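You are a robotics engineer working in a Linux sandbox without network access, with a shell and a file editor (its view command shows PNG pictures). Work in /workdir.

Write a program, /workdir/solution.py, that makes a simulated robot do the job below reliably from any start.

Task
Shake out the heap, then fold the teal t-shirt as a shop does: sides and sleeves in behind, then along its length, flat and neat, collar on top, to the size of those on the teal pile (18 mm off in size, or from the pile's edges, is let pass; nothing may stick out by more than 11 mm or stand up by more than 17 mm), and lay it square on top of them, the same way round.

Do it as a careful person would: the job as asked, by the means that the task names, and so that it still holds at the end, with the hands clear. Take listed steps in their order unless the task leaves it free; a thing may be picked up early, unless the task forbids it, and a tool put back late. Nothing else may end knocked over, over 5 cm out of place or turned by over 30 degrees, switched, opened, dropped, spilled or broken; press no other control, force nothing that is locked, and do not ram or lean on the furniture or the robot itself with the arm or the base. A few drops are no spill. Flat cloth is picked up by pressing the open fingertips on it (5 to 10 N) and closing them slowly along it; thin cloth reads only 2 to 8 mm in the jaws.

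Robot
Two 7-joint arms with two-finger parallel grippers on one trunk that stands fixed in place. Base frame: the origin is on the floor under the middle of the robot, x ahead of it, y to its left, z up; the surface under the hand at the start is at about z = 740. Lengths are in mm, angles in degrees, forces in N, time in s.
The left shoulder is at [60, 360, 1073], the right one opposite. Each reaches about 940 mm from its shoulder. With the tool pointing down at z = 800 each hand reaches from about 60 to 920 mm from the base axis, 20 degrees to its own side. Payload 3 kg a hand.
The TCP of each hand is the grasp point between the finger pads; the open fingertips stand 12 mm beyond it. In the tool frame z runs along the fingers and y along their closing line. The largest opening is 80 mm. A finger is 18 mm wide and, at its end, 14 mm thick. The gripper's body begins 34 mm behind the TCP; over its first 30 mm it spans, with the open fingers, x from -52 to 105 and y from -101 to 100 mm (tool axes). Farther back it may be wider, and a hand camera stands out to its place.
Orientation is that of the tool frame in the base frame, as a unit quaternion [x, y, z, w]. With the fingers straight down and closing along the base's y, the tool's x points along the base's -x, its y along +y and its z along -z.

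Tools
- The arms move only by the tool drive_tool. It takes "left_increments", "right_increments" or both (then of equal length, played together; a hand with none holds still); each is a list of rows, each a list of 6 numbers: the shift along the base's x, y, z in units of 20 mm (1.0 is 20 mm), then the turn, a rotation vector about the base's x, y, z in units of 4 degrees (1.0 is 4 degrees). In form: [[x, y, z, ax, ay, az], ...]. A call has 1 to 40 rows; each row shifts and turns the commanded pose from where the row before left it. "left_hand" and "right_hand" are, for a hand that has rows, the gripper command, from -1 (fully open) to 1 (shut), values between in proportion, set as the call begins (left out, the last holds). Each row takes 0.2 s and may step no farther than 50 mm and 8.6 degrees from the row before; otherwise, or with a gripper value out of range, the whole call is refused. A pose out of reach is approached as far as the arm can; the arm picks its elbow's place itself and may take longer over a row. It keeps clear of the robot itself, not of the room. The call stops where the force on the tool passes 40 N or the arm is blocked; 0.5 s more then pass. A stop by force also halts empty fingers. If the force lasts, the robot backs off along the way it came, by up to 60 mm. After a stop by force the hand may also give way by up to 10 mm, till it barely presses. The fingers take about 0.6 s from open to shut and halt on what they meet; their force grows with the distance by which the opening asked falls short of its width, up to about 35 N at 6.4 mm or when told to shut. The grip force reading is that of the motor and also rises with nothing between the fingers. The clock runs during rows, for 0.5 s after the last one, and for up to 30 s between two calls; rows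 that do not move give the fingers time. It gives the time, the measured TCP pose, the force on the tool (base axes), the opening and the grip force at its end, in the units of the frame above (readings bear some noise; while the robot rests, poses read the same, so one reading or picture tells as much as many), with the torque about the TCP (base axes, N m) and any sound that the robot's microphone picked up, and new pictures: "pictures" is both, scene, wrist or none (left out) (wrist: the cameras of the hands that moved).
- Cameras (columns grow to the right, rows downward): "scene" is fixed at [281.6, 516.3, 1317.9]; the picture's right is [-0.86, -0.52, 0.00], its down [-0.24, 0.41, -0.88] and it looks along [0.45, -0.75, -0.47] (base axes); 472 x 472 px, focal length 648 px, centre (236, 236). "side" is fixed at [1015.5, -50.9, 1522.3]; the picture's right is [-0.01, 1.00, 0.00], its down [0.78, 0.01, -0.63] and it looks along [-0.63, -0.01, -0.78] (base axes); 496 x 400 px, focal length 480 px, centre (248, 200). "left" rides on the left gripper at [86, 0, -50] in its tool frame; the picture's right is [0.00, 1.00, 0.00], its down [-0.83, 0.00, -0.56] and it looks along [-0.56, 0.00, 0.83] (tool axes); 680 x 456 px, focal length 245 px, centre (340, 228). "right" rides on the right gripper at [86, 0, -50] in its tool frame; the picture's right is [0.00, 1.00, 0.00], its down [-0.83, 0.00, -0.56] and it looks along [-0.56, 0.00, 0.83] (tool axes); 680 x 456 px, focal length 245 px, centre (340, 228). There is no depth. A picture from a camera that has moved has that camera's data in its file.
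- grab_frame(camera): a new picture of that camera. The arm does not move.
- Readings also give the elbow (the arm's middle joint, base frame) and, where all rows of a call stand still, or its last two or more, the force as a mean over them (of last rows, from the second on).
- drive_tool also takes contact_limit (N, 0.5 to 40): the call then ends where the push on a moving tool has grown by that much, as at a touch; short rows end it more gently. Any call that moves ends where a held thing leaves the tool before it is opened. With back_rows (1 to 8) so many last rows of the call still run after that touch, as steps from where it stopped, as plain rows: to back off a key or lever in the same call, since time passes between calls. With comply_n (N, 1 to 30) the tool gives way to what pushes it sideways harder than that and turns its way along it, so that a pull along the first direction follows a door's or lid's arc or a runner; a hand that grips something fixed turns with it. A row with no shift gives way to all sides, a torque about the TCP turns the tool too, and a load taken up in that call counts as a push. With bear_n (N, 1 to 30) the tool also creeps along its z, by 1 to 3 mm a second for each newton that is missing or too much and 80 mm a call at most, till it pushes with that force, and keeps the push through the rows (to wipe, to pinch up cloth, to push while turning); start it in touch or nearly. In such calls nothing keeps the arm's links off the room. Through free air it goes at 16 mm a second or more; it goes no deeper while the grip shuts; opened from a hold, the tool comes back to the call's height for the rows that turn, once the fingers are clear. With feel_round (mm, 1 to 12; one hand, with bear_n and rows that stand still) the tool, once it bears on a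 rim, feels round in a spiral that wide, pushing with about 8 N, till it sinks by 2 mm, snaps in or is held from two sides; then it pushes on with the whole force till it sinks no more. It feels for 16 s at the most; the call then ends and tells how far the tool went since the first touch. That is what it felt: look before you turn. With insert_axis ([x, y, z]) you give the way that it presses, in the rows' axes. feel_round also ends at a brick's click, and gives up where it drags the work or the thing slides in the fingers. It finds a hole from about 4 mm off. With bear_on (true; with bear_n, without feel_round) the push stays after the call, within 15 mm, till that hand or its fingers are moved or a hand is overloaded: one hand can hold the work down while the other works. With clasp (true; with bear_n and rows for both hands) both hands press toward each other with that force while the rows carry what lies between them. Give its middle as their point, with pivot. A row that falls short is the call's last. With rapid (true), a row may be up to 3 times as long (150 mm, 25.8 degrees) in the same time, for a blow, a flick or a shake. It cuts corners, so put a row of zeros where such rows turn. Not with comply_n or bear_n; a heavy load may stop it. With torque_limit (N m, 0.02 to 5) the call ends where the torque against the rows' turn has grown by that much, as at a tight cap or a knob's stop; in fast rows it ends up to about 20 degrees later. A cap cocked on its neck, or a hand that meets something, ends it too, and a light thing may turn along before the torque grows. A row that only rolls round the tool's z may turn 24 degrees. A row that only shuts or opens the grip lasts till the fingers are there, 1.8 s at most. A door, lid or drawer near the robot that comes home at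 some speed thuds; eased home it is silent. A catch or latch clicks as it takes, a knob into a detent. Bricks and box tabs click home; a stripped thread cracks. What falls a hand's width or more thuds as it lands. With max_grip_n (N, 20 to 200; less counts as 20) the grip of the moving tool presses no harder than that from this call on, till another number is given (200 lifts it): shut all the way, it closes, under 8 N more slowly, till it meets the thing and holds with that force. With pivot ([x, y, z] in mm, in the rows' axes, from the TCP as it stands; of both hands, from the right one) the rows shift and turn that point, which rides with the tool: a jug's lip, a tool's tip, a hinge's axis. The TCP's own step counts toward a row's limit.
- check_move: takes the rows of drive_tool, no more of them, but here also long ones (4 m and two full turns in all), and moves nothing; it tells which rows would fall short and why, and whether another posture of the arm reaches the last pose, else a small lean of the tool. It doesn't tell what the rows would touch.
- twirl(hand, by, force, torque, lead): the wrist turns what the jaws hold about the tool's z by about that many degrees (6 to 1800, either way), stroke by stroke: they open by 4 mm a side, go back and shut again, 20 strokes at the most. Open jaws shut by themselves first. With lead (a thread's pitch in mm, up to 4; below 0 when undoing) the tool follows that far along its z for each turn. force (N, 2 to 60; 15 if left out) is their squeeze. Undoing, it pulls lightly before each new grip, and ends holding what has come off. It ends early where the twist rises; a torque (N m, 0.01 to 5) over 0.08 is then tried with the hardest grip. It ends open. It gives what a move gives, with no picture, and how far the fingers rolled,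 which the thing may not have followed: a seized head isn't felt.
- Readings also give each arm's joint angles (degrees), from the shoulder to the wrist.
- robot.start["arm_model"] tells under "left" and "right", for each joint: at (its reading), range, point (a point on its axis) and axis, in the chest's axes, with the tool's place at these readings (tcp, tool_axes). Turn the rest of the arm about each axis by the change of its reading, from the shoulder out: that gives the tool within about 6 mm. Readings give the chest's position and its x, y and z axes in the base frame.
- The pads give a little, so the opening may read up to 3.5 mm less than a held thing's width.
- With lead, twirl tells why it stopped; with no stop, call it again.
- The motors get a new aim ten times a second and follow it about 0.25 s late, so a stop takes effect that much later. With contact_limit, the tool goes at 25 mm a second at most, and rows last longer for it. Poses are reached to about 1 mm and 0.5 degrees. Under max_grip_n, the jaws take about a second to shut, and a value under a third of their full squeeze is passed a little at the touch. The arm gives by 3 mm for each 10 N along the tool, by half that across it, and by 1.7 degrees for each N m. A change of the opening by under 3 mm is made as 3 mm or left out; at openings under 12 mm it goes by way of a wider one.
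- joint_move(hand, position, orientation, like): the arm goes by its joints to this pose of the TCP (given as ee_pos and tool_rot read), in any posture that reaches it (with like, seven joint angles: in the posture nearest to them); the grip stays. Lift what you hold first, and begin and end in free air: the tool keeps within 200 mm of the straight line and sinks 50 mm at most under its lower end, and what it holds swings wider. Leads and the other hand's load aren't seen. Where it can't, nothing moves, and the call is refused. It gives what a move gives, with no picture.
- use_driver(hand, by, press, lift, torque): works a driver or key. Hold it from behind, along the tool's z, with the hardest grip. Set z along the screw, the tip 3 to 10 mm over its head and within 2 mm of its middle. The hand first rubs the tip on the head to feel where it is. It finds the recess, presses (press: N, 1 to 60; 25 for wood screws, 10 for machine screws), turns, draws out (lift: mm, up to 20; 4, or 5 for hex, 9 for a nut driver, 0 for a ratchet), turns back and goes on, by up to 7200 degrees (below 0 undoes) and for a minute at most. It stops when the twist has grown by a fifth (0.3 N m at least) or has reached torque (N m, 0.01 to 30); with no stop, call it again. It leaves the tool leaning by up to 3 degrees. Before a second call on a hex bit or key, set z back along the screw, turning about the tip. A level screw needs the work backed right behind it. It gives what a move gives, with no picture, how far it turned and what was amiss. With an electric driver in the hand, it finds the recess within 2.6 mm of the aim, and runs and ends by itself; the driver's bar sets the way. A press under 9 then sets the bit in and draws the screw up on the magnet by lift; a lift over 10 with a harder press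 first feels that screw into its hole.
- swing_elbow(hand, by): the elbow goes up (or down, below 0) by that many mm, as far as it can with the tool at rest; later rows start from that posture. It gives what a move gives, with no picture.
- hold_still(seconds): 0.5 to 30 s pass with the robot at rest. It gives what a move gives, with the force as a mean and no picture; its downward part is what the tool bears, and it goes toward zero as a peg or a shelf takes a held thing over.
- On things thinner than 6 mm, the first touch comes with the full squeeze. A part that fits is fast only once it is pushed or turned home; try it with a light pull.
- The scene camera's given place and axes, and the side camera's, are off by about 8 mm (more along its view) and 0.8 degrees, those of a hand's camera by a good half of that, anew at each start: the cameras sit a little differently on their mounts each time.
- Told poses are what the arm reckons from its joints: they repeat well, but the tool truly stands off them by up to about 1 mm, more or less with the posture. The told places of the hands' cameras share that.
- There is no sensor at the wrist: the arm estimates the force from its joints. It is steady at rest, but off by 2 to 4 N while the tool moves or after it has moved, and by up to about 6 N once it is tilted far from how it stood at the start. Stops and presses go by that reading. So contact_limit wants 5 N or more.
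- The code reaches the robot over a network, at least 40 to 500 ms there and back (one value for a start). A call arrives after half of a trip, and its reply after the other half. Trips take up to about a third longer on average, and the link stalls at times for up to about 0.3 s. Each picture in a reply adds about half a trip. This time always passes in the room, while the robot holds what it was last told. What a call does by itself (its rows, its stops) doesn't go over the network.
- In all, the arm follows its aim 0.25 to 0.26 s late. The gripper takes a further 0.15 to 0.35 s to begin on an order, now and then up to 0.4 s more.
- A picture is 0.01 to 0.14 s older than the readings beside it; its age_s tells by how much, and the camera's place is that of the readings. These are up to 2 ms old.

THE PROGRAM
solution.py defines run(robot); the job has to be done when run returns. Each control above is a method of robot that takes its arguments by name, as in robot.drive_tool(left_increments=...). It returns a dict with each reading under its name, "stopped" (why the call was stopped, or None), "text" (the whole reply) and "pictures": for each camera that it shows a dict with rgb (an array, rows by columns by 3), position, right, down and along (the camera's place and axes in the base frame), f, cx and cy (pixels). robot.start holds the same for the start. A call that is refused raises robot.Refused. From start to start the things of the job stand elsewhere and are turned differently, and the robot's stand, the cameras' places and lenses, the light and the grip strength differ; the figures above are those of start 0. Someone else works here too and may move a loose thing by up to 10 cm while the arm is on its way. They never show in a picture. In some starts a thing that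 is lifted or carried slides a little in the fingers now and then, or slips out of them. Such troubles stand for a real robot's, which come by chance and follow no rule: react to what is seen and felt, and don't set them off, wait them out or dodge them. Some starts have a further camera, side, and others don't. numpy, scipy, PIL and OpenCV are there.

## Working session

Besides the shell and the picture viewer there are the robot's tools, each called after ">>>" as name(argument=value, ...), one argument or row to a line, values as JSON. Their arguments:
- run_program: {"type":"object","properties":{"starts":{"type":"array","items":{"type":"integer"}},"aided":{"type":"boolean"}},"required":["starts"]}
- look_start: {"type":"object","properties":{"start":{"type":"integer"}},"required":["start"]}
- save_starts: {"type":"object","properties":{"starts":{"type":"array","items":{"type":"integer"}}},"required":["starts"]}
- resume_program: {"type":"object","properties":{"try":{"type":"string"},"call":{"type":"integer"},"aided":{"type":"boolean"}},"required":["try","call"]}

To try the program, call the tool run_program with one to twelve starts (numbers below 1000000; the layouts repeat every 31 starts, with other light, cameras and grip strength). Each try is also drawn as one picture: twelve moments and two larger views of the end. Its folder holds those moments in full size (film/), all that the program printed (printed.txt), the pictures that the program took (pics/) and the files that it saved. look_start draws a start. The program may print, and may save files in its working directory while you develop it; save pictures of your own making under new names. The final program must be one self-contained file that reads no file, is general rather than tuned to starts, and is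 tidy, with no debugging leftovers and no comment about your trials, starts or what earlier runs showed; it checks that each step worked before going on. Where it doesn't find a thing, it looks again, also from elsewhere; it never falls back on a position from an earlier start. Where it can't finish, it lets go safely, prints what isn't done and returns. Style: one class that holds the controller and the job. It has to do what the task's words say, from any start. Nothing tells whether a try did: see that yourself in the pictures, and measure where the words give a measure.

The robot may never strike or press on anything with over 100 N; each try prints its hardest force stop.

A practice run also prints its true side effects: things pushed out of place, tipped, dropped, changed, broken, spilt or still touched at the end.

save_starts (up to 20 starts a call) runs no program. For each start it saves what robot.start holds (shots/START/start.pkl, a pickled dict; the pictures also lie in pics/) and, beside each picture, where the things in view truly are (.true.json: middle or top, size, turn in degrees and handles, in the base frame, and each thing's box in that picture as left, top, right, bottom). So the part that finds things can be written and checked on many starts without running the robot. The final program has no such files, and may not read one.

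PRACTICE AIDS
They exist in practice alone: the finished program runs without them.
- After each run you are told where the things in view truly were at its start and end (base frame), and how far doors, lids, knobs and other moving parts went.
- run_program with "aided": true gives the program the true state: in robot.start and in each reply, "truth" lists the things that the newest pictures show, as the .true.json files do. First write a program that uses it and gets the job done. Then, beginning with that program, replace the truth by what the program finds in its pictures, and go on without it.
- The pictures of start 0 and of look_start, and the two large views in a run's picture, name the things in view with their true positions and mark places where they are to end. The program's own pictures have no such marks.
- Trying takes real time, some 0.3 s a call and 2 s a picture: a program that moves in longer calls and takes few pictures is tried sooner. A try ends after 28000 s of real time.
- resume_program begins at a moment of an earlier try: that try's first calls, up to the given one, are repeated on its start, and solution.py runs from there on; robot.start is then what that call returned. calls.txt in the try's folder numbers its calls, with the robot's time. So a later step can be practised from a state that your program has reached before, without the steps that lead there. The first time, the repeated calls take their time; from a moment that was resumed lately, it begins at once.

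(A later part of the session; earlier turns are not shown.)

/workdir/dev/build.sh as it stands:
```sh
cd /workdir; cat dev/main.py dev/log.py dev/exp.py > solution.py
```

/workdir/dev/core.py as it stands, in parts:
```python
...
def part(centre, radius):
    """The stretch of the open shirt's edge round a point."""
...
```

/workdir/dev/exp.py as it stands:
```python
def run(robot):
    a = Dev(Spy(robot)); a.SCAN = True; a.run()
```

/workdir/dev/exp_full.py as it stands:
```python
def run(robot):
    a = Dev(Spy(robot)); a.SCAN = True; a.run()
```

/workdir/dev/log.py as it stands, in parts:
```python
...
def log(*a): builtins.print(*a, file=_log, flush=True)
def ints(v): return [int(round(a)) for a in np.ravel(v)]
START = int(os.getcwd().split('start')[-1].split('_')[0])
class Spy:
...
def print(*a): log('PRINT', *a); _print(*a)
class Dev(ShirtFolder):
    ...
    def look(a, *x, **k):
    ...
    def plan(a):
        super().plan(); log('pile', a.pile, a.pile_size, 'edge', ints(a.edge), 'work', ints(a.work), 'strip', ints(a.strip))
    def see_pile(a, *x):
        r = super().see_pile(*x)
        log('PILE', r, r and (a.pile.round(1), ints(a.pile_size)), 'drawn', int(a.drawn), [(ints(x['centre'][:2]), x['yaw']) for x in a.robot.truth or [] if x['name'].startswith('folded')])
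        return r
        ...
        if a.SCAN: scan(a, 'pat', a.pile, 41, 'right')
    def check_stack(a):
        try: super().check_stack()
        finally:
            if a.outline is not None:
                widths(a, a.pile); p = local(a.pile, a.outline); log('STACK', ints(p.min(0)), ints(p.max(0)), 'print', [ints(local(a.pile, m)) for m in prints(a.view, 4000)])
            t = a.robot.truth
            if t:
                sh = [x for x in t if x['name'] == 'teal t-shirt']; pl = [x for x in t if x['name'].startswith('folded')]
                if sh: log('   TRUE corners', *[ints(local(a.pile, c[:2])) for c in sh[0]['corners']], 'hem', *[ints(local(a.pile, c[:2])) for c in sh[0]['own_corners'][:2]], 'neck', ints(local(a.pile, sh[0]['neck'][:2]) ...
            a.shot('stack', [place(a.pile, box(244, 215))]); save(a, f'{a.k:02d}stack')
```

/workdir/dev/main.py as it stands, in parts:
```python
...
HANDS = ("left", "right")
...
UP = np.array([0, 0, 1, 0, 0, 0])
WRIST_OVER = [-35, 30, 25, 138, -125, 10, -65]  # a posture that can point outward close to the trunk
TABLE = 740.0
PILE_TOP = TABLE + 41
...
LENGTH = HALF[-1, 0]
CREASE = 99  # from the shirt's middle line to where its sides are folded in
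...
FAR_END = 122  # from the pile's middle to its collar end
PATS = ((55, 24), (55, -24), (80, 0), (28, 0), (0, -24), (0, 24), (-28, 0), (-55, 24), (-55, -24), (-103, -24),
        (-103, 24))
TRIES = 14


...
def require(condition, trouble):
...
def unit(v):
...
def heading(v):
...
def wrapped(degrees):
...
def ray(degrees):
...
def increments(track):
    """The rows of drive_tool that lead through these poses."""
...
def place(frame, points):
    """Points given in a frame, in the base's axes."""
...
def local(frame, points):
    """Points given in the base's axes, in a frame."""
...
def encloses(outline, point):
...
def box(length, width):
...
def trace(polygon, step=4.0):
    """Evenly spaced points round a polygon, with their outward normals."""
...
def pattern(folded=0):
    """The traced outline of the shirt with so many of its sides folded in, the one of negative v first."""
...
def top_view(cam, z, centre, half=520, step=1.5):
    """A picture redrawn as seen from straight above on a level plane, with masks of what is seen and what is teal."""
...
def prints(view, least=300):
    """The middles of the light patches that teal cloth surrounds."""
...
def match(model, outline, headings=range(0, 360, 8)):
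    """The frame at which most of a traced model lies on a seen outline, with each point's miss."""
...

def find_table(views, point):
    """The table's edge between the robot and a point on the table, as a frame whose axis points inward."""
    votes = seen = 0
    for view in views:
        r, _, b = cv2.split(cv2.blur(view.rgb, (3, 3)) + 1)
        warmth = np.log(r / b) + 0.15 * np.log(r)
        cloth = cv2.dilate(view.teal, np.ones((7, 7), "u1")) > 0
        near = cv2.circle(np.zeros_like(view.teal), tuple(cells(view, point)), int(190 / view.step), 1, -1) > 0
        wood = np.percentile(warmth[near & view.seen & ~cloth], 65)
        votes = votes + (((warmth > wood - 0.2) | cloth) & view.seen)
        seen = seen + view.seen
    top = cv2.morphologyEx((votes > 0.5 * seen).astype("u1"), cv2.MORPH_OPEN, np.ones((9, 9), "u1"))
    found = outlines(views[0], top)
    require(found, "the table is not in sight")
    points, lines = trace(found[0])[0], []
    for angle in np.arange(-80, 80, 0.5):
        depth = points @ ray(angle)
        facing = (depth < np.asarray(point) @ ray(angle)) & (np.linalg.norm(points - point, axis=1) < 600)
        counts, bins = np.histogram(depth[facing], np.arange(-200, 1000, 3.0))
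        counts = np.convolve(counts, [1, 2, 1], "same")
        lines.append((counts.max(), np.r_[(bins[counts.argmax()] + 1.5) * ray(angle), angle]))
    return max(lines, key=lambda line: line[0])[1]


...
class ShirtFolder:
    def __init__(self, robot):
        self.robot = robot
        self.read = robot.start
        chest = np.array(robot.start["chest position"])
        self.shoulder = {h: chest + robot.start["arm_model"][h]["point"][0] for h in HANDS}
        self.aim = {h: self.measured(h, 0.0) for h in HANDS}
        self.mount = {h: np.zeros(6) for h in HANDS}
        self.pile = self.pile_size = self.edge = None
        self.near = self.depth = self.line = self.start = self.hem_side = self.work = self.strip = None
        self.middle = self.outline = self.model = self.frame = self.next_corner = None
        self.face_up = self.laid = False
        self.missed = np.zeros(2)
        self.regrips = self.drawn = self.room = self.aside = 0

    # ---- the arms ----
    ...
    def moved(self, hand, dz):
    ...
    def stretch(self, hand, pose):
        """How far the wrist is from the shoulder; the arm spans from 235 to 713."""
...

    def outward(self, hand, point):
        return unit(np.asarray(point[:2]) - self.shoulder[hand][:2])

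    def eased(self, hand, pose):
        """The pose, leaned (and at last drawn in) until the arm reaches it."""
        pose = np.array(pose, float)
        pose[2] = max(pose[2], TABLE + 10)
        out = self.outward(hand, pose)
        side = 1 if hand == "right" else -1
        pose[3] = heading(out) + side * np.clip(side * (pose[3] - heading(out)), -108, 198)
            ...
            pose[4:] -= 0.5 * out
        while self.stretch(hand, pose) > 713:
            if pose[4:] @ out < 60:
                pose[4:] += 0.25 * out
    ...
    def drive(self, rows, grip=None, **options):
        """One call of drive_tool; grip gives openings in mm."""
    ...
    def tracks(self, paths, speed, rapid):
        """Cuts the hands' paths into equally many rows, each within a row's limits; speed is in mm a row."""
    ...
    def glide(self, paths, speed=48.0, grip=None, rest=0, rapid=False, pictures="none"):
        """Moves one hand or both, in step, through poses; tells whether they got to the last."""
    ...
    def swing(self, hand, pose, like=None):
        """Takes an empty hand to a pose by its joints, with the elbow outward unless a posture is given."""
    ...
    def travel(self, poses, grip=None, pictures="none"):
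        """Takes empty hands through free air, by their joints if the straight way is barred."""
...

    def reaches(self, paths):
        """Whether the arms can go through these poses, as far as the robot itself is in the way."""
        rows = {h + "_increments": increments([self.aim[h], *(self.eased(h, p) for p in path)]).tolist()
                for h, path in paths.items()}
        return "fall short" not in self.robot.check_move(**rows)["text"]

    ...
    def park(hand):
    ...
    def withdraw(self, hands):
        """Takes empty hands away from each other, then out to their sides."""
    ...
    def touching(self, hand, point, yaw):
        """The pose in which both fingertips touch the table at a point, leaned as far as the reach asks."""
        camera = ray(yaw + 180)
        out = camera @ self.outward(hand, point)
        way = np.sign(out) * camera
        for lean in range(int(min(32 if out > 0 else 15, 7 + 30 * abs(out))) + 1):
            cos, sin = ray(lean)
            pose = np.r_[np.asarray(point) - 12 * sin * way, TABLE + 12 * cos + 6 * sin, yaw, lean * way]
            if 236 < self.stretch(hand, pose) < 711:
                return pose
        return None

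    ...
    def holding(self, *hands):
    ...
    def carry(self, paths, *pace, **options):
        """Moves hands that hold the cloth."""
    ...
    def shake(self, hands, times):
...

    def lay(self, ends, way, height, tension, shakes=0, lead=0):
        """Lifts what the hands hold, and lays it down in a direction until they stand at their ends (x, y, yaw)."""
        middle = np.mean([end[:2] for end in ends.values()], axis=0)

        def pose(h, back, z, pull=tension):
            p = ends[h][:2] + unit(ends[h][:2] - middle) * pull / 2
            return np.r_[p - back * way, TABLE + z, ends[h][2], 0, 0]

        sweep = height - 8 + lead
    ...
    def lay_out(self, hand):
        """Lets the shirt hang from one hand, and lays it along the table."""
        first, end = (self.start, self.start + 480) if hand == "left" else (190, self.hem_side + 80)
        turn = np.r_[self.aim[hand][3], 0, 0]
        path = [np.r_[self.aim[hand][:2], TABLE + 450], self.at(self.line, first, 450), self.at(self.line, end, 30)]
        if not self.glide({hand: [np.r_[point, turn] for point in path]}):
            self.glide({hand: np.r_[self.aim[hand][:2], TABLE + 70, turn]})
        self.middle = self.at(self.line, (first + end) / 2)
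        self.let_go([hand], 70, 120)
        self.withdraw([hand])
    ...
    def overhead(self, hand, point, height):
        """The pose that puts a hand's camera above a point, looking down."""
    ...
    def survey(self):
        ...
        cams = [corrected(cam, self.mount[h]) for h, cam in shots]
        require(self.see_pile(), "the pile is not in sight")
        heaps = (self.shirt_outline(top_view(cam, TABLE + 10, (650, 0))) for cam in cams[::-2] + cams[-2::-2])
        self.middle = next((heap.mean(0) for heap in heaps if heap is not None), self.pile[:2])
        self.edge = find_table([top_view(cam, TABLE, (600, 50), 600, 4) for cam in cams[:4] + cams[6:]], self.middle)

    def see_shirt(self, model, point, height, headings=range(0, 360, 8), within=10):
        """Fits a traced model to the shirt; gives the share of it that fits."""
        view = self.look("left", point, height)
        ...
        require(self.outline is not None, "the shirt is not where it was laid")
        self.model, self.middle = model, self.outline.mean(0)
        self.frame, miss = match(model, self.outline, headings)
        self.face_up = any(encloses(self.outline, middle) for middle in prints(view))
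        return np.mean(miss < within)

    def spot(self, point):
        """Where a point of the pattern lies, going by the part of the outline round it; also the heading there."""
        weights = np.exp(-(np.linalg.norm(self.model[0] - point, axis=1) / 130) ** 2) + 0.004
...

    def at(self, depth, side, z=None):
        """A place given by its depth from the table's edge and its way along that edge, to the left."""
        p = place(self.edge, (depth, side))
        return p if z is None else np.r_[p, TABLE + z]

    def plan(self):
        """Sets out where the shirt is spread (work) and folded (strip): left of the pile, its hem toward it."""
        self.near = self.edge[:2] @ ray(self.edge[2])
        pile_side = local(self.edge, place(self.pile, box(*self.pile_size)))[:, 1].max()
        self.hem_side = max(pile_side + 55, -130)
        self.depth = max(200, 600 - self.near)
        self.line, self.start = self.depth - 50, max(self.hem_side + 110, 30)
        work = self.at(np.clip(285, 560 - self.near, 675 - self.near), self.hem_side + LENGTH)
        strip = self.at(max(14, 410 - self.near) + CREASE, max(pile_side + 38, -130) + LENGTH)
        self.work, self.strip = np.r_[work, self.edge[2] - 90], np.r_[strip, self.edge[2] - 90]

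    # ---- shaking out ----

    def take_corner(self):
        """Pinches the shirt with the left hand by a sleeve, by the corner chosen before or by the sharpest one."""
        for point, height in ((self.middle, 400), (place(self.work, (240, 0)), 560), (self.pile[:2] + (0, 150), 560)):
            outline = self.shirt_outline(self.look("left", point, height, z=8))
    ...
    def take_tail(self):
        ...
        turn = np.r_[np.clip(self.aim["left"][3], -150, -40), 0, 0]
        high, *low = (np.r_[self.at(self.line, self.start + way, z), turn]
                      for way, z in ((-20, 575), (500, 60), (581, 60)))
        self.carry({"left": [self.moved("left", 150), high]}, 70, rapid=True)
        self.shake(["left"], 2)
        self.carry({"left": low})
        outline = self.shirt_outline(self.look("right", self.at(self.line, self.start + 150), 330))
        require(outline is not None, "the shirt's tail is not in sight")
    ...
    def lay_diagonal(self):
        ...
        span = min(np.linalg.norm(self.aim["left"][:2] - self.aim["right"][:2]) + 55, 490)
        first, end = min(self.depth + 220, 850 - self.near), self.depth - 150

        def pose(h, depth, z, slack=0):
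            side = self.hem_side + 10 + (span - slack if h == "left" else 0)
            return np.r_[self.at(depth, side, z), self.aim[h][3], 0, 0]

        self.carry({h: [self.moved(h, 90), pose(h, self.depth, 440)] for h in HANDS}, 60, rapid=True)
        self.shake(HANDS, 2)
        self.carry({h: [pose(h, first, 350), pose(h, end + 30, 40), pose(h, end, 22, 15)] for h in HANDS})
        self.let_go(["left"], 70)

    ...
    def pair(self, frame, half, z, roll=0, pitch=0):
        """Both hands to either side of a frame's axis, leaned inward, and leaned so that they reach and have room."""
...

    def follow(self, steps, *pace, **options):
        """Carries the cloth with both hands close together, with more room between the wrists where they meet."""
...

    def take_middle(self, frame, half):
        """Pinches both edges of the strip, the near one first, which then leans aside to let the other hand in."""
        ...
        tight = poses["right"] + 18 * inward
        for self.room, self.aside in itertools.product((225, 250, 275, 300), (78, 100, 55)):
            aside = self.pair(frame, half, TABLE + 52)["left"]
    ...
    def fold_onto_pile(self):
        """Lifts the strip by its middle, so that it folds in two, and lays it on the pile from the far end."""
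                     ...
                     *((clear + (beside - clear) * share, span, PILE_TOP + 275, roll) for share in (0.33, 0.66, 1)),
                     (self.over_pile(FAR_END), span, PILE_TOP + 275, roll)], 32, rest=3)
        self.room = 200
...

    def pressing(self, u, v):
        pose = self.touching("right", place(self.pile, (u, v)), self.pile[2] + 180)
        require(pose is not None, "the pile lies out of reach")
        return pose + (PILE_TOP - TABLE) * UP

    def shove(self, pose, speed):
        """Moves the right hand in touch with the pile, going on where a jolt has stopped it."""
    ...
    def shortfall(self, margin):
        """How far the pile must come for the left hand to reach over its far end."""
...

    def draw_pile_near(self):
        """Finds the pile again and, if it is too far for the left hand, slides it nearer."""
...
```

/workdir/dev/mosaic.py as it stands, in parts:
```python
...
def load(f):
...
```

```bash
cd /workdir && cp dev/main.py dev/main_044.py && cat > /tmp/ed.py <<'EOF'
import re
p='/workdir/dev/main.py'; s=open(p).read()
def rep(a,b,n=1):
    global s
    assert s.count(a)==n,(s.count(a),a)
    s=s.replace(a,b)

# table outline and edges
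rep('''def find_table(views, point):
    """The table's edge between the robot and a point on the table, as a frame whose axis points inward."""
''','''def find_table(views, point):
    """Points on the outline of the table top round a point on it."""
''')
rep('''    points, lines = trace(found[0])[0], []
    for angle in np.arange(-80, 80, 0.5):
        depth = points @ ray(angle)
        facing = (depth < np.asarray(point) @ ray(angle)) & (np.linalg.norm(points - point, axis=1) < 600)
        counts, bins = np.histogram(depth[facing], np.arange(-200, 1000, 3.0))
''','''    return trace(found[0])[0]


def find_edge(table, point, headings):
    """The table's edge that lies behind a point, as a frame whose axis points inward along one of the headings."""
    lines = []
    for angle in headings:
        depth = table @ ray(angle)
        facing = (depth < np.asarray(point) @ ray(angle)) & (np.linalg.norm(table - point, axis=1) < 600)
        counts, bins = np.histogram(depth[facing], np.arange(-1000, 1000, 3.0))
''')
rep('''        self.edge = find_table([top_view(cam, TABLE, (600, 50), 600, 4) for cam in cams[:4] + cams[6:]], self.middle)
''','''        table = find_table([top_view(cam, TABLE, (600, 50), 600, 4) for cam in cams[:4] + cams[6:]], self.middle)
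        self.edge = find_edge(table, self.middle, np.arange(-80, 80, 0.5))
        self.table_end = find_edge(table, self.pile[:2], [self.edge[2] + 90])
''')
rep('''        self.pile = self.pile_size = self.edge = None
        self.near = self.depth = self.line = self.start = self.hem_side = self.work = self.strip = None
''','''        self.pile = self.pile_size = self.edge = self.table_end = None
        self.depth = self.hem_side = self.lane = self.work = self.strip = None
''')
rep('''        self.missed = np.zeros(2)
        self.regrips = self.drawn = self.room = self.aside = 0
''','''        self.missed, self.drawn = np.zeros(2), np.zeros(2)
        self.regrips = self.room = self.aside = 0
''')

# lean limit near the table
rep('''        """The pose, leaned (and at last drawn in) until the arm reaches it."""''',
    '''        """The pose, leaned as far as the table lets it and at last drawn in, until the arm reaches it."""''')
rep('''            if pose[4:] @ out < 60:''','''            if pose[4:] @ out < min(60, 14 + (pose[2] - TABLE) / 2):''')

rep('''    def reaches(self, paths):
        """Whether the arms can go through these poses, as far as the robot itself is in the way."""
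        rows = {h + "_increments": increments([self.aim[h], *(self.eased(h, p) for p in path)]).tolist()
                for h, path in paths.items()}
        return''','''    def reaches(self, paths, speed=48.0):
        """Whether the arms can glide through these poses, as far as the robot itself is in the way."""
        rows = {h + "_increments": increments(t[:41]).tolist() for h, t in self.tracks(paths, speed, False).items()}
        return''')

rep('''        camera = ray(yaw + 180)
        out = camera @ self.outward(hand, point)
        way = np.sign(out) * camera
        for lean in range(int(min(32 if out > 0 else 15, 7 + 30 * abs(out))) + 1):
            cos, sin = ray(lean)
            pose = np.r_[np.asarray(point) - 12 * sin * way, TABLE + 12 * cos + 6 * sin, yaw, lean * way]
            if 236 < self.stretch(hand, pose) < 711:
                return pose
''','''        way = ray(yaw + 180)  # toward the camera, which a lean the other way brings near the table
        for lean in sorted(range(-15, 33), key=abs):
            cos, sin = ray(lean)
            pose = np.r_[np.asarray(point) - 12 * sin * way, TABLE + 12 * cos + 6 * abs(sin), yaw, lean * way]
            if abs(lean) < 7 + 30 * abs(way @ self.outward(hand, point)) and 236 < self.stretch(hand, pose) < 711:
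                return pose
''')

rep('''    def lay(self, ends, way, height, tension, shakes=0, lead=0):
        """Lifts what the hands hold, and lays it down in a direction until they stand at their ends (x, y, yaw)."""
        middle = np.mean([end[:2] for end in ends.values()], axis=0)

        def pose(h, back, z, pull=tension):
            p = ends[h][:2] + unit(ends[h][:2] - middle) * pull / 2
            return np.r_[p - back * way, TABLE + z, ends[h][2], 0, 0]
''','''    def abreast(self, hand, middle, half, z, yaw):
        """A hand's pose when both stand half to either side of a middle, slewed until the left one reaches."""
        for slew in range(45):
            offset = place(np.r_[0, 0, slew], half)
            if self.distance("left", middle + offset) < 885:
                break
        return np.r_[middle + (offset if hand == "left" else -offset), TABLE + z, yaw, 0, 0]

    def lay(self, ends, way, height, tension, shakes=0, lead=0):
        """Lifts what the hands hold, and lays it down in a direction until they stand at their ends (x, y, yaw)."""
        middle, half = (ends["left"] + ends["right"])[:2] / 2, (ends["left"] - ends["right"])[:2] / 2

        def pose(h, back, z, pull=tension):
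            return self.abreast(h, middle - back * way, half + unit(half) * pull / 2, z, ends[h][2])
''')
rep('''    def outward(self, hand, point):''','''    def distance(self, hand, point):
        return np.linalg.norm(point[:2] - self.shoulder[hand][:2])

    def outward(self, hand, point):''')

rep('''        first, end = (self.start, self.start + 480) if hand == "left" else (190, self.hem_side + 80)
        turn = np.r_[self.aim[hand][3], 0, 0]
        path = [np.r_[self.aim[hand][:2], TABLE + 450], self.at(self.line, first, 450), self.at(self.line, end, 30)]
        if not self.glide({hand: [np.r_[point, turn] for point in path]}):
            self.glide({hand: np.r_[self.aim[hand][:2], TABLE + 70, turn]})
        self.middle = self.at(self.line, (first + end) / 2)
''','''        first, end = place(self.lane, [(0, 0), (480, 0)] if hand == "left" else [(140, 0), (-30, 0)])
        turn = np.r_[self.aim[hand][3], 0, 0]
        path = ((self.aim[hand][:2], 450), (first, 450), (end, 30))
        if not self.glide({hand: [np.r_[point, TABLE + z, turn] for point, z in path]}):
            self.glide({hand: np.r_[self.aim[hand][:2], TABLE + 70, turn]})
        self.middle = (first + end) / 2
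''')

rep('''        self.model, self.middle = model, self.outline.mean(0)
        self.frame, miss = match(model, self.outline, headings)
        self.face_up = any(encloses(self.outline, middle) for middle in prints(view))
        return np.mean(miss < within)
''','''        self.frame, miss = match(model, self.outline, headings)
        on_table = local(self.edge, place(self.frame, model[0]))[:, 0] > 0
        self.model, self.middle = [part[on_table] for part in model], self.outline.mean(0)
        self.face_up = any(encloses(self.outline, middle) for middle in prints(view))
        return np.sum(miss[on_table] < within) / max(on_table.sum(), 1)
''')
rep('''"""Fits a traced model to the shirt; gives the share of it that fits."""''','''"""Fits a traced model to the shirt; gives the share that fits, of what is on the table."""''')

rep('''    def at(self, depth, side, z=None):
        """A place given by its depth from the table's edge and its way along that edge, to the left."""
        p = place(self.edge, (depth, side))
        return p if z is None else np.r_[p, TABLE + z]
''','''    def at(self, depth, side):
        """A place given by its depth from the table's edge and its way along that edge, to the left."""
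        return place(self.edge, (depth, side))
''')
a=s.index('    def plan(self):'); b=s.index('    # ---- shaking out ----')
s=s[:a]+'''    def plan(self):
        """Sets out where the shirt is drawn out (lane), spread (work) and folded (strip): left of the pile."""
        near = -local(self.edge, self.shoulder["left"][:2])[0]
        pile_side = local(self.edge, place(self.pile, box(*self.pile_size)))[:, 1].max()
        self.hem_side = max(pile_side + 55, -130)
        self.depth = np.clip(200, 540 - near, 645 - near)
        first = self.at(max(self.depth - 50, 150), max(self.hem_side + 110, 30))
        end = first + 581 * ray(self.edge[2] + 90)
        end -= max(self.distance("left", end) - 830, 0) * self.outward("left", end)
        self.lane = np.r_[end - 581 * unit(end - first), heading(end - first)]
        depth = max(np.clip(285, 500 - near, 615 - near), 140)
        collar, hem = self.at(depth, self.hem_side + LENGTH), self.at(max(depth, 200), self.hem_side)
        self.work = np.r_[collar, heading(hem - collar)]
        self.strip = np.r_[self.at(max(14, 350 - near) + CREASE, max(pile_side + 38, -130) + LENGTH), self.edge[2] - 90]

'''+s[b:]

rep('''        high, *low = (np.r_[self.at(self.line, self.start + way, z), turn]
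                      for way, z in ((-20, 575), (500, 60), (581, 60)))
''','''        high, *low = (np.r_[place(self.lane, (way, 0)), TABLE + z, turn]
                      for way, z in ((-20, 575), (500, 60), (581, 60)))
''')
rep('''self.look("right", self.at(self.line, self.start + 150), 330)''','''self.look("right", place(self.lane, (150, 0)), 330)''')
rep('''        first, end = min(self.depth + 220, 850 - self.near), self.depth - 150

        def pose(h, depth, z, slack=0):
            side = self.hem_side + 10 + (span - slack if h == "left" else 0)
            return np.r_[self.at(depth, side, z), self.aim[h][3], 0, 0]

        self.carry({h: [self.moved(h, 90), pose(h, self.depth, 440)] for h in HANDS}, 60, rapid=True)
        self.shake(HANDS, 2)
        self.carry({h: [pose(h, first, 350), pose(h, end + 30, 40), pose(h, end, 22, 15)] for h in HANDS})
''','''
        def pose(h, beyond, z, slack=0):
            half = (span - slack) / 2
            middle = self.at(self.depth + beyond, self.hem_side + 10 + half)
            return self.abreast(h, middle, half * ray(self.edge[2] + 90), z, self.aim[h][3])

        self.carry({h: [self.moved(h, 90), pose(h, 0, 440)] for h in HANDS}, 60, rapid=True)
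        self.shake(HANDS, 2)
        self.carry({h: [pose(h, 210, 350), pose(h, -120, 40), pose(h, -150, 22, 15)] for h in HANDS})
''')

a=s.index('    def follow(self'); b=s.index('    def take_middle')
s=s[:a]+'''    def follow(self, steps, speed):
        """Carries the cloth with both hands close together, leaned so that the wrists have room and stay in range."""
        while True:
            least = self.room
            choices = [*itertools.product(range(least, 301, 25), (self.aside, *ASIDES)), (least, self.aside)]
            for self.room, self.aside in choices:
                poses = [self.pair(*step) for step in steps]
                paths = {h: [p[h] for p in poses] for h in HANDS}
                if self.reaches(paths, speed):
                    break
            arrived = self.glide(paths, speed)
            require(self.holding(*HANDS), "the cloth slipped out of a hand")
            if arrived:
                return
            require(self.room < 300, "an arm was stopped on its way")
            self.room += 25
            gone = np.argmin([np.linalg.norm((p - self.aim["right"])[:3]) for p in paths["right"]])
            steps, speed = steps[gone:], 30

'''+s[b:]
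rep('''itertools.product((225, 250, 275, 300), (78, 100, 55))''','''itertools.product(range(225, 301, 25), ASIDES)''')
rep('''TRIES = 14
''','''ASIDES = (78, 100, 55)  # ways for the left hand to lean, from the right arm's heading
TRIES = 14
''')
rep('''PILE_TOP + 275, roll)], 32, rest=3)''','''PILE_TOP + 275, roll)], 32)''')

a=s.index('    def pressing(self'); b=s.index('    def shove')
s=s[:a]+'''    def pressing(self, u, v):
        """The right hand's pose in touch with the top of the pile; None if out of reach."""
        pose = self.touching("right", place(self.pile, (u, v)), self.pile[2] + 180)
        return None if pose is None else pose + (PILE_TOP - TABLE) * UP

'''+s[b:]
a=s.index('    def draw_pile_near'); b=s.index('    def check_stack')
s=s[:a]+'''    def slide_pile(self, shift):
        """Presses on the pile and draws it over the table."""
        before, pose = self.pile[:2], self.pressing(-15, 0)
        require(pose is not None, "the pile lies out of reach")
        self.travel({"right": pose + 50 * UP}, {"right": 80})
        self.glide({"right": pose + 6 * UP}, 15)
        self.shove(pose - 12 * UP, 3)
        self.shove(pose - 12 * UP + np.r_[shift, 0, 0, 0, 0], 6)
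        self.glide({"right": self.moved("right", 90)}, 30)
        require(self.see_pile(), "the pile is not in sight")
        self.drawn += self.pile[:2] - before

    def make_room(self):
        """Plans the work; where the left hand would not reach it, slides the pile to the table's end first."""
        for _ in range(4):
            self.plan()
            spare = local(self.table_end, self.pile[:2])[0] - 55
            if self.distance("left", place(self.work, (60, 128))) < 860 or spare < 12:
                return
            self.slide_pile(-min(spare, 130) * ray(self.table_end[2]))
        self.plan()

    def draw_pile_near(self):
        """Finds the pile again and, if it is too far for the left hand, slides it nearer."""
        require(self.see_pile(), "the pile is not in sight")
        for _ in range(6):
            if self.shortfall(0) == 0:
                return
            self.slide_pile(-self.shortfall(12) * ray(self.edge[2]))
        require(self.shortfall(-15) == 0, "the pile lies out of reach")

    def push_pile_back(self):
        """Pushes the pile by its lowest shirt to where it stood before it was slid."""
        for lean, like in itertools.product((28, 22, 16), (None, WRIST_OVER)):
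            if np.linalg.norm(self.drawn) < 25:
                return
            before = self.pile[:2].copy()
            turn = 90 * round(wrapped(heading(-self.drawn) - self.pile[2]) / 90)
            axis, half = ray(self.pile[2] + turn), 107 if turn % 180 else FAR_END
            behind, end = (np.r_[before - back, TABLE + 19, wrapped(heading(axis)) + 180, lean * axis]
                           for back in ((half + 28) * axis, half * axis + self.drawn - 8 * unit(self.drawn)))
            try:
                self.swing("right", behind + 100 * UP, like)
            except self.robot.Refused:
                continue
            if self.glide({"right": behind}, 25, {"right": 80}) and abs(self.aim["right"][2] - behind[2]) < 3:
                self.shove(end, 10)
            back = self.aim["right"] - np.r_[30 * axis, 0, 0, 0, 0]
            self.glide({"right": [back, back + 110 * UP]}, 30)
            self.pile[:2] = before - self.drawn / 2
            require(self.see_pile(30 + 20 * self.laid), "the pile is not in sight")
            self.drawn += self.pile[:2] - before
        require(np.linalg.norm(self.drawn) < 40, "the pile is not back in its place")

    def pat(self):
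        poses = [pose for pose in itertools.starmap(self.pressing, PATS) if pose is not None]
        path = [pose + dz * UP for pose in poses for dz in (42, 7, 7, 42)]
        self.travel({"right": path[0] + 30 * UP}, {"right": 80})
        self.glide({"right": path}, (45, 18, 18, 42) * len(poses))

'''+s[b:]
rep('''            self.see_pile()
        self.plan()
''','''            self.see_pile()
        self.make_room()
''')
rep('wrapped(heading(axis)) + 180','heading(axis) + 180')
open(p,'w').write(s)
EOF
python3 /tmp/ed.py && grep -n 'self.near\|self.line\|self.start\b' dev/main.py; awk 'length>120' dev/main.py; sed -i "s/'drawn', int(a.drawn)/'drawn', ints(a.drawn)/; s/'strip', ints(a.strip))/'strip', ints(a.strip), 'lane', ints(a.lane), 'end', ints(a.table_end), 'depth', int(a.depth))/" dev/log.py; cp dev/exp_full.py dev/exp.py; sh dev/build.sh; python3 dev/dry.py 0; grep 'PRINT\|^fit\|STACK\|^pile' /tmp/dry_start0/log.txt | head -20
```

```text
pile [ 660.70336573 -259.00499103    4.93507791] [208.52884403 187.35299053] edge [454, 0, 0] work [675, 376, -90] strip [566, 359, -90] lane [604, 30, 90] end [0, -548, 90] depth 200
fit diag 1.0 [781, 261, -144] True
fit flat 1.0 [660, 390, 272] True
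fit one 1.0 [566, 386, 270] True
fit two 1.0 [565, 385, 270] True
STACK [-105, -92] [102, 93] print [[-38, 1]]
```

```bash
cd /workdir && cat > /tmp/ed.py <<'EOF'
p='/workdir/dev/main.py'; s=open(p).read()
def rep(a,b,n=1):
    global s
    assert s.count(a)==n,(s.count(a),a)
    s=s.replace(a,b)
rep('def follow(self, steps, speed):','def follow(self, steps, speed, rest=0):')
rep('arrived = self.glide(paths, speed)\n','arrived = self.glide(paths, speed, rest=rest)\n')
rep('PILE_TOP + 275, roll)], 32)','PILE_TOP + 275, roll)], 32, rest=3)')
rep('''            least = self.room
            choices = [*itertools.product(range(least, 301, 25), (self.aside, *ASIDES)), (least, self.aside)]
            for self.room, self.aside in choices:
''','''            choices = [*itertools.product(range(self.room, 301, 25), sorted(ASIDES, key=lambda a: a != self.aside))]
            for self.room, self.aside in choices + choices[:1]:
''')
open(p,'w').write(s)
EOF
python3 /tmp/ed.py; cat > dev/exp_047.py <<'EOF'
class Virtual(Dev):
    def holding(a, *h): return True
    def see_strip(a):
        a.withdraw(HANDS)
        a.travel({'left': a.overhead('left', place(a.strip, (240, 0)), 450), 'right': a.park('right')})
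        return np.r_[place(a.strip, (228, 0)), wrapped(a.strip[2] + 180)] + a.jitter, 83
    def shirt_outline(a, view): return place(a.strip + a.jitter * [1, 1, 0] + [-8, 0, 0], pattern(2)[0])
    def pinch(a, poses, opening, *x):
        if not a.glide({h: [p + 90 * UP, p + 33 * UP] for h, p in poses.items()}, (90, 35), {h: 76 for h in poses}, 1, True):
            a.travel({h: p + 90 * UP for h, p in poses.items()})
        require(a.glide({h: p + 5 * UP for h, p in poses.items()}, 13), "a hand did not get to the cloth")
        a.drive({h: [[0] * 6] for h in poses}, {h: 3 for h in poses})
        if 'right' in poses: a.note = f"{a.room}/{a.aside} {ints(a.read['left_joint angles'])}"
    def follow(a, *x, **k):
        n = a.robot.n; super().follow(*x, **k); a.note += f" | {a.room}/{a.aside} calls {a.robot.n - n} {ints(a.read['left_joint angles'])[4:6]}"
def virtual(robot):
    a = Virtual(Spy(robot)); a.pile_size = np.array([222, 200.]); rng = np.random.default_rng(START); a.table_end = np.zeros(3)
    for i in range(22):
        e = rng.choice([300, 350, 398, 402, 402, 450]); x, y, h = int(e + rng.uniform(155, 240)), int(rng.uniform(-390, -180)), int(rng.uniform(-10, 10))
        a.jitter = rng.uniform(-1, 1, 3) * [8, 8, 1.5]
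        a.edge = np.array([e, 0, 0.]); a.pile = np.array([x, y, h], float); ShirtFolder.plan(a); a.pile[0] -= a.shortfall(0) and a.shortfall(12); a.note = ''
        try: a.fold_onto_pile(); r = 'ok'
        except (RuntimeError, robot.Refused) as t:
            r = str(t)[:60]
            for h_ in HANDS: a.glide({h_: a.moved(h_, 60)})
            try: a.withdraw(HANDS)
            except robot.Refused as t: log('refused', t)
        log('CASE', (int(e), x, y, h), 'strip', ints(a.strip[:2]), a.note, r)
def run(robot):
    global TRIES
    if START % 31 == 6: return virtual(robot)
    TRIES = 2
    a = Dev(Spy(robot)); a.SCAN = True; a.run()
EOF
cp dev/exp_047.py dev/exp.py; sh dev/build.sh; python3 dev/dry.py 0; grep 'PRINT\|^fit\|STACK\|^pile' /tmp/dry_start0/log.txt | head; python3 dev/dry.py 6; grep 'CASE' /tmp/dry_start6/log.txt | head -3
cat > /tmp/t.py <<'EOF'
import sys,glob; sys.path.insert(0,'/workdir/dev')
from mosaic import *
import pickle
for d in ('runs/006_start7','runs/044_start29','runs/044_start22'):
    cams=[load(f'{d}/pics/{n:03d}_{h}.png') for n in (1,2,3,5) for h in HANDS]
    pile={'7':(526,-219,-48),'29':(557,-167,-53),'22':(457,-307,-2)}[d.split('start')[1]]
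    mid={'7':(707,-8),'29':(687,64),'22':(520,-40)}[d.split('start')[1]]
    t=find_table([top_view(c,TABLE,(600,50),600,4) for c in cams[:4]+cams[6:]],np.array(mid))
    class R: start=pickle.load(open('shots/0/start.pkl','rb'))
    a=ShirtFolder(R); a.pile=np.array(pile,float); a.pile_size=np.array([222,199.])
    a.edge=find_edge(t,np.array(mid),np.arange(-80,80,.5)); a.table_end=find_edge(t,a.pile[:2],[a.edge[2]+90])
    spare=local(a.table_end,a.pile[:2])[0]-55
    a.plan(); print(d,a.edge,a.table_end,spare,a.distance('left',place(a.work,(60,128))))
    if '22' in d:
        print([None if p is None else p[4:].round() for p in itertools.starmap(a.pressing,PATS)]); continue
    a.pile[:2]-=min(spare,130)*ray(a.table_end[2]); a.plan()
    print(' ',a.pile,a.distance('left',place(a.work,(60,128))),'work',a.work,'strip',a.strip,'lane',a.lane,local(a.edge,place(a.lane,[(0,0),(581,0)])),a.depth,a.hem_side)
EOF
python3 /tmp/t.py
```

```text
pile [ 660.70336573 -259.00499103    4.93507791] [208.52884403 187.35299053] edge [454, 0, 0] work [675, 376, -90] strip [566, 359, -90] lane [604, 30, 90] end [0, -548, 90] depth 200
fit diag 1.0 [781, 261, -144] True
fit flat 1.0 [660, 390, 272] True
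fit one 1.0 [566, 386, 270] True
fit two 1.0 [565, 385, 270] True
STACK [-105, -92] [102, 93] print [[-38, 1]]
CASE (398, 582, -312, -2) strip [511, 348] 225/78 [12, 10, 5, 104, -1, 66, 17] | 225/78 calls 2 [-1, 66] | 200/78 calls 2 [-1, 66] ok
CASE (402, 585, -247, -7) strip [515, 382] 225/78 [12, 10, 5, 104, -1, 66, 17] | 225/78 calls 2 [-1, 66] | 200/78 calls 2 [-1, 66] ok
CASE (450, 675, -225, -9) strip [563, 407] 225/78 [12, 10, 5, 104, -1, 66, 17] | 225/78 calls 2 [-1, 66] | 200/78 calls 2 [-1, 66] ok
runs/006_start7 [ 212.48558775 -212.48558775  -45.        ] [38.53731957 38.53731957 45.        ] 107.58178182427008 940.2680279765997
  [ 449.92819254 -295.07180746  -48.        ] 885.9928362585897 work [ 840.16513592  217.20406169 -127.84548016] strip [ 809.05243755  224.27512951 -135.        ] lane [ 545.16959908 -106.78356275   53.56889441] [[160.50050175 309.98573907]
 [ 73.93235548 884.50027853]] 132.43867632215438 269.67292985104683
runs/044_start29 [ 176.42314191 -176.42314191  -45.        ] [68.23580438 68.23580438 45.        ] 124.27164466275357 945.6180677425042
  [ 469.12667735 -254.87332265  -53.        ] 875.1671947782037 work [ 849.5312132   279.68987234 -129.43644896] strip [ 808.91593567  296.26351931 -135.        ] lane [539.78269073 -41.08297366  53.21173793] [[161.23405024 352.63395171]
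 [ 78.24883152 927.67695313]] 183.43867632215438 320.47988704635344
runs/044_start22 [300.5   0.    0. ] [-2.75239368e-14 -4.49500000e+02  9.00000000e+01] 87.50000000000003 657.2665364979415
[array([0., 0.]), array([0., 0.]), array([0., 0.]), array([0., 0.]), array([0., 0.]), array([0., 0.]), array([0., 0.]), array([0., 0.]), array([0., 0.]), array([0., 0.]), array([0., 0.])]
```

>>> run_program(
  starts=[7,38,69,100,29,60,91,122,53,6,37,68],
  aided=true,
)

```text
start 7: the program ran to its end; ended at 289 s after 145 calls; force stops 28, the hardest at 50 N; side effects: none; picture: runs/047_start7/film.png
truly, at the start (base frame, mm): teal t-shirt middle [707.0, -8.0, 770.0], its own corners (two of the hem, then the upper outer ends) [[645.0, 42.0, 742.0], [685.0, -30.0, 745.0], [661.0, -82.0, 741.0], [693.0, 96.0, 741.0]], the middle of its top edge [787.0, -71.0, 749.0], 18% lying open; folded teal t-shirt middle [526.0, -219.0, 771.0], turned -138.0 degrees; folded teal t-shirt middle [533.0, -225.0, 750.0], turned -140.0 degrees
truly, at the end (base frame, mm): teal t-shirt middle [538.0, -219.0, 793.0], its own corners (two of the hem, then the upper outer ends) [[615.0, -307.0, 784.0], [541.0, -312.0, 795.0], [549.0, -279.0, 793.0], [553.0, -253.0, 799.0]], the middle of its top edge [613.0, -314.0, 794.0], 29% lying open; folded teal t-shirt middle [540.0, -232.0, 771.0], turned -146.0 degrees; folded teal t-shirt middle [530.0, -244.0, 750.0], turned -143.0 degrees

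start 38: the program ran to its end; ended at 337 s after 193 calls; force stops 78, the hardest at 40 N; side effects: none; picture: runs/047_start38/film.png
truly, at the start (base frame, mm): teal t-shirt middle [707.0, -8.0, 770.0], its own corners (two of the hem, then the upper outer ends) [[645.0, 42.0, 742.0], [685.0, -30.0, 745.0], [661.0, -82.0, 741.0], [693.0, 96.0, 741.0]], the middle of its top edge [787.0, -71.0, 749.0], 18% lying open; folded teal t-shirt middle [526.0, -219.0, 771.0], turned -138.0 degrees; folded teal t-shirt middle [533.0, -225.0, 750.0], turned -140.0 degrees
truly, at the end (base frame, mm): teal t-shirt middle [657.0, 121.0, 742.0], its own corners (two of the hem, then the upper outer ends) [[767.0, 76.0, 751.0], [752.0, 394.0, 723.0], [889.0, 58.0, 749.0], [409.0, 32.0, 683.0]], the middle of its top edge [632.0, -61.0, 742.0], 62% lying open; folded teal t-shirt middle [540.0, -237.0, 771.0], turned -147.0 degrees; folded teal t-shirt middle [526.0, -241.0, 750.0], turned -139.0 degrees
Setback: the first side did not fold in cleanly.
Setback: the hands did not hold a sleeve and the hem.
Not done: the shirt does not lie folded on the pile.

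start 69: the program ran to its end; ended at 338 s after 153 calls; force stops 38, the hardest at 40 N; side effects: none; picture: runs/047_start69/film.png
truly, at the start (base frame, mm): teal t-shirt middle [707.0, -8.0, 770.0], its own corners (two of the hem, then the upper outer ends) [[645.0, 42.0, 742.0], [685.0, -30.0, 745.0], [661.0, -82.0, 741.0], [693.0, 96.0, 741.0]], the middle of its top edge [787.0, -71.0, 749.0], 18% lying open; folded teal t-shirt middle [526.0, -219.0, 771.0], turned -138.0 degrees; folded teal t-shirt middle [533.0, -225.0, 750.0], turned -140.0 degrees
truly, at the end (base frame, mm): teal t-shirt middle [534.0, -219.0, 792.0], its own corners (two of the hem, then the upper outer ends) [[629.0, -320.0, 786.0], [542.0, -358.0, 793.0], [574.0, -245.0, 796.0], [533.0, -240.0, 786.0]], the middle of its top edge [607.0, -301.0, 799.0], 29% lying open; folded teal t-shirt middle [538.0, -232.0, 771.0], turned -145.0 degrees; folded teal t-shirt middle [528.0, -244.0, 750.0], turned -143.0 degrees

start 100: the program ran to its end; ended at 333 s after 153 calls; force stops 38, the hardest at 40 N; side effects: none; picture: runs/047_start100/film.png
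truly, at the start (base frame, mm): teal t-shirt middle [707.0, -8.0, 770.0], its own corners (two of the hem, then the upper outer ends) [[645.0, 42.0, 742.0], [685.0, -30.0, 745.0], [661.0, -81.0, 741.0], [693.0, 96.0, 741.0]], the middle of its top edge [787.0, -71.0, 749.0], 18% lying open; folded teal t-shirt middle [526.0, -219.0, 771.0], turned -138.0 degrees; folded teal t-shirt middle [533.0, -225.0, 750.0], turned -140.0 degrees
truly, at the end (base frame, mm): teal t-shirt middle [535.0, -231.0, 792.0], its own corners (two of the hem, then the upper outer ends) [[647.0, -323.0, 779.0], [555.0, -356.0, 797.0], [577.0, -261.0, 792.0], [548.0, -276.0, 787.0]], the middle of its top edge [590.0, -331.0, 793.0], 29% lying open; folded teal t-shirt middle [539.0, -232.0, 771.0], turned -145.0 degrees; folded teal t-shirt middle [528.0, -243.0, 750.0], turned -141.0 degrees

start 29: the program ran to its end; ended at 384 s after 176 calls; force stops 51, the hardest at 40 N; side effects: none; picture: runs/047_start29/film.png
truly, at the start (base frame, mm): teal t-shirt middle [687.0, 64.0, 770.0], its own corners (two of the hem, then the upper outer ends) [[649.0, 135.0, 742.0], [658.0, 52.0, 745.0], [616.0, 14.0, 741.0], [714.0, 165.0, 741.0]], the middle of its top edge [736.0, -25.0, 749.0], 18% lying open; folded teal t-shirt middle [557.0, -167.0, 771.0], turned -140.0 degrees; folded teal t-shirt middle [562.0, -175.0, 750.0], turned -143.0 degrees
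truly, at the end (base frame, mm): teal t-shirt middle [681.0, 151.0, 747.0], its own corners (two of the hem, then the upper outer ends) [[764.0, 182.0, 753.0], [713.0, 365.0, 755.0], [887.0, 91.0, 741.0], [430.0, 26.0, 743.0]], the middle of its top edge [691.0, -48.0, 742.0], 64% lying open; folded teal t-shirt middle [561.0, -190.0, 771.0], turned -145.0 degrees; folded teal t-shirt middle [553.0, -194.0, 750.0], turned -139.0 degrees
Setback: the strip lies out of reach.
Setback: the hands did not hold a sleeve and the hem.
Not done: the shirt does not lie folded on the pile.

start 60: the program ran to its end; ended at 289 s after 155 calls; force stops 42, the hardest at 40 N; side effects: none; picture: runs/047_start60/film.png
truly, at the start (base frame, mm): teal t-shirt middle [687.0, 64.0, 770.0], its own corners (two of the hem, then the upper outer ends) [[649.0, 135.0, 742.0], [658.0, 52.0, 745.0], [616.0, 14.0, 741.0], [714.0, 165.0, 741.0]], the middle of its top edge [736.0, -25.0, 749.0], 18% lying open; folded teal t-shirt middle [557.0, -167.0, 771.0], turned -140.0 degrees; folded teal t-shirt middle [562.0, -175.0, 750.0], turned -143.0 degrees
truly, at the end (base frame, mm): teal t-shirt middle [642.0, 136.0, 749.0], its own corners (two of the hem, then the upper outer ends) [[782.0, 310.0, 757.0], [876.0, 155.0, 753.0], [613.0, -84.0, 745.0], [683.0, 51.0, 741.0]], the middle of its top edge [449.0, 81.0, 742.0], 54% lying open; folded teal t-shirt middle [563.0, -175.0, 771.0], turned -143.0 degrees; folded teal t-shirt middle [556.0, -182.0, 750.0], turned -140.0 degrees
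Setback: the strip lies out of reach.
Setback: the hands did not hold a sleeve and the hem.
Not done: the shirt does not lie folded on the pile.

start 91: the program ran to its end; ended at 382 s after 187 calls; force stops 72, the hardest at 40 N; side effects: none; picture: runs/047_start91/film.png
truly, at the start (base frame, mm): teal t-shirt middle [687.0, 64.0, 770.0], its own corners (two of the hem, then the upper outer ends) [[649.0, 135.0, 742.0], [658.0, 52.0, 745.0], [616.0, 14.0, 741.0], [714.0, 165.0, 741.0]], the middle of its top edge [736.0, -25.0, 749.0], 18% lying open; folded teal t-shirt middle [557.0, -167.0, 771.0], turned -140.0 degrees; folded teal t-shirt middle [562.0, -175.0, 750.0], turned -143.0 degrees
truly, at the end (base frame, mm): teal t-shirt middle [647.0, 163.0, 747.0], its own corners (two of the hem, then the upper outer ends) [[806.0, 346.0, 768.0], [907.0, 171.0, 744.0], [608.0, -73.0, 747.0], [606.0, 65.0, 753.0]], the middle of its top edge [457.0, 62.0, 759.0], 60% lying open; folded teal t-shirt middle [563.0, -181.0, 771.0], turned -144.0 degrees; folded teal t-shirt middle [558.0, -189.0, 750.0], turned -142.0 degrees
Setback: the first side did not fold in cleanly.
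Setback: the hands did not hold a sleeve and the hem.
Not done: the shirt does not lie folded on the pile.

start 122: the program ran to its end; ended at 399 s after 190 calls; force stops 60, the hardest at 40 N; side effects: none; picture: runs/047_start122/film.png
truly, at the start (base frame, mm): teal t-shirt middle [687.0, 64.0, 770.0], its own corners (two of the hem, then the upper outer ends) [[649.0, 135.0, 742.0], [658.0, 52.0, 745.0], [616.0, 14.0, 741.0], [714.0, 165.0, 741.0]], the middle of its top edge [736.0, -25.0, 749.0], 18% lying open; folded teal t-shirt middle [557.0, -167.0, 771.0], turned -140.0 degrees; folded teal t-shirt middle [562.0, -175.0, 750.0], turned -143.0 degrees
truly, at the end (base frame, mm): teal t-shirt middle [684.0, 167.0, 743.0], its own corners (two of the hem, then the upper outer ends) [[657.0, 203.0, 757.0], [733.0, 379.0, 761.0], [936.0, 99.0, 744.0], [435.0, 45.0, 758.0]], the middle of its top edge [693.0, -41.0, 742.0], 71% lying open; folded teal t-shirt middle [563.0, -178.0, 771.0], turned -143.0 degrees; folded teal t-shirt middle [556.0, -187.0, 750.0], turned -140.0 degrees
Setback: the strip lies out of reach.
Setback: the hands did not hold a sleeve and the hem.
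Not done: the shirt does not lie folded on the pile.

start 53: the program ran to its end; ended at 232 s after 85 calls; force stops 0; side effects: none; picture: runs/047_start53/film.png
truly, at the start (base frame, mm): teal t-shirt middle [526.0, 42.0, 770.0], its own corners (two of the hem, then the upper outer ends) [[446.0, 51.0, 742.0], [519.0, 12.0, 745.0], [526.0, -45.0, 741.0], [458.0, 122.0, 741.0]], the middle of its top edge [627.0, 32.0, 749.0], 18% lying open; folded teal t-shirt middle [457.0, -307.0, 771.0], turned -90.0 degrees; folded teal t-shirt middle [465.0, -304.0, 750.0], turned -93.0 degrees
truly, at the end (base frame, mm): teal t-shirt middle [443.0, -313.0, 793.0], its own corners (two of the hem, then the upper outer ends) [[550.0, -236.0, 787.0], [547.0, -361.0, 786.0], [499.0, -292.0, 802.0], [470.0, -329.0, 792.0]], the middle of its top edge [561.0, -320.0, 783.0], 27% lying open; folded teal t-shirt middle [457.0, -307.0, 771.0], turned -90.0 degrees; folded teal t-shirt middle [465.0, -304.0, 750.0], turned -93.0 degrees

start 6: the program ran to its end; ended at 1039 s after 535 calls; force stops 0; side effects: none; picture: runs/047_start6/film.png
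truly, at the start (base frame, mm): teal t-shirt middle [644.0, -69.0, 770.0], its own corners (two of the hem, then the upper outer ends) [[572.0, -35.0, 742.0], [628.0, -95.0, 745.0], [617.0, -151.0, 741.0], [606.0, 29.0, 741.0]], the middle of its top edge [737.0, -112.0, 749.0], 18% lying open; folded teal t-shirt middle [586.0, -384.0, 771.0], turned -98.0 degrees; folded teal t-shirt middle [596.0, -388.0, 750.0], turned -101.0 degrees
truly, at the end (base frame, mm): teal t-shirt middle [644.0, -69.0, 770.0], its own corners (two of the hem, then the upper outer ends) [[572.0, -35.0, 742.0], [628.0, -95.0, 745.0], [617.0, -151.0, 741.0], [606.0, 29.0, 741.0]], the middle of its top edge [737.0, -112.0, 749.0], 18% lying open; folded teal t-shirt middle [586.0, -384.0, 771.0], turned -98.0 degrees; folded teal t-shirt middle [596.0, -388.0, 750.0], turned -101.0 degrees

start 37: the program ran to its end; ended at 1105 s after 536 calls; force stops 0; side effects: none; picture: runs/047_start37/film.png
truly, at the start (base frame, mm): teal t-shirt middle [644.0, -69.0, 770.0], its own corners (two of the hem, then the upper outer ends) [[572.0, -35.0, 742.0], [628.0, -95.0, 745.0], [617.0, -151.0, 741.0], [606.0, 29.0, 741.0]], the middle of its top edge [737.0, -112.0, 749.0], 18% lying open; folded teal t-shirt middle [586.0, -384.0, 771.0], turned -98.0 degrees; folded teal t-shirt middle [596.0, -388.0, 750.0], turned -101.0 degrees
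truly, at the end (base frame, mm): teal t-shirt middle [644.0, -69.0, 770.0], its own corners (two of the hem, then the upper outer ends) [[572.0, -35.0, 742.0], [628.0, -95.0, 745.0], [617.0, -151.0, 741.0], [606.0, 29.0, 741.0]], the middle of its top edge [737.0, -112.0, 749.0], 18% lying open; folded teal t-shirt middle [586.0, -384.0, 771.0], turned -98.0 degrees; folded teal t-shirt middle [596.0, -388.0, 750.0], turned -101.0 degrees

start 68: the program ran to its end; ended at 1199 s after 535 calls; force stops 0; side effects: none; picture: runs/047_start68/film.png
truly, at the start (base frame, mm): teal t-shirt middle [644.0, -69.0, 770.0], its own corners (two of the hem, then the upper outer ends) [[572.0, -34.0, 742.0], [628.0, -95.0, 745.0], [617.0, -151.0, 741.0], [606.0, 29.0, 741.0]], the middle of its top edge [737.0, -111.0, 749.0], 18% lying open; folded teal t-shirt middle [587.0, -383.0, 771.0], turned -98.0 degrees; folded teal t-shirt middle [596.0, -388.0, 750.0], turned -101.0 degrees
truly, at the end (base frame, mm): teal t-shirt middle [644.0, -69.0, 770.0], its own corners (two of the hem, then the upper outer ends) [[572.0, -34.0, 742.0], [628.0, -95.0, 745.0], [617.0, -151.0, 741.0], [606.0, 29.0, 741.0]], the middle of its top edge [737.0, -111.0, 749.0], 18% lying open; folded teal t-shirt middle [587.0, -383.0, 771.0], turned -98.0 degrees; folded teal t-shirt middle [596.0, -388.0, 750.0], turned -101.0 degrees
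```

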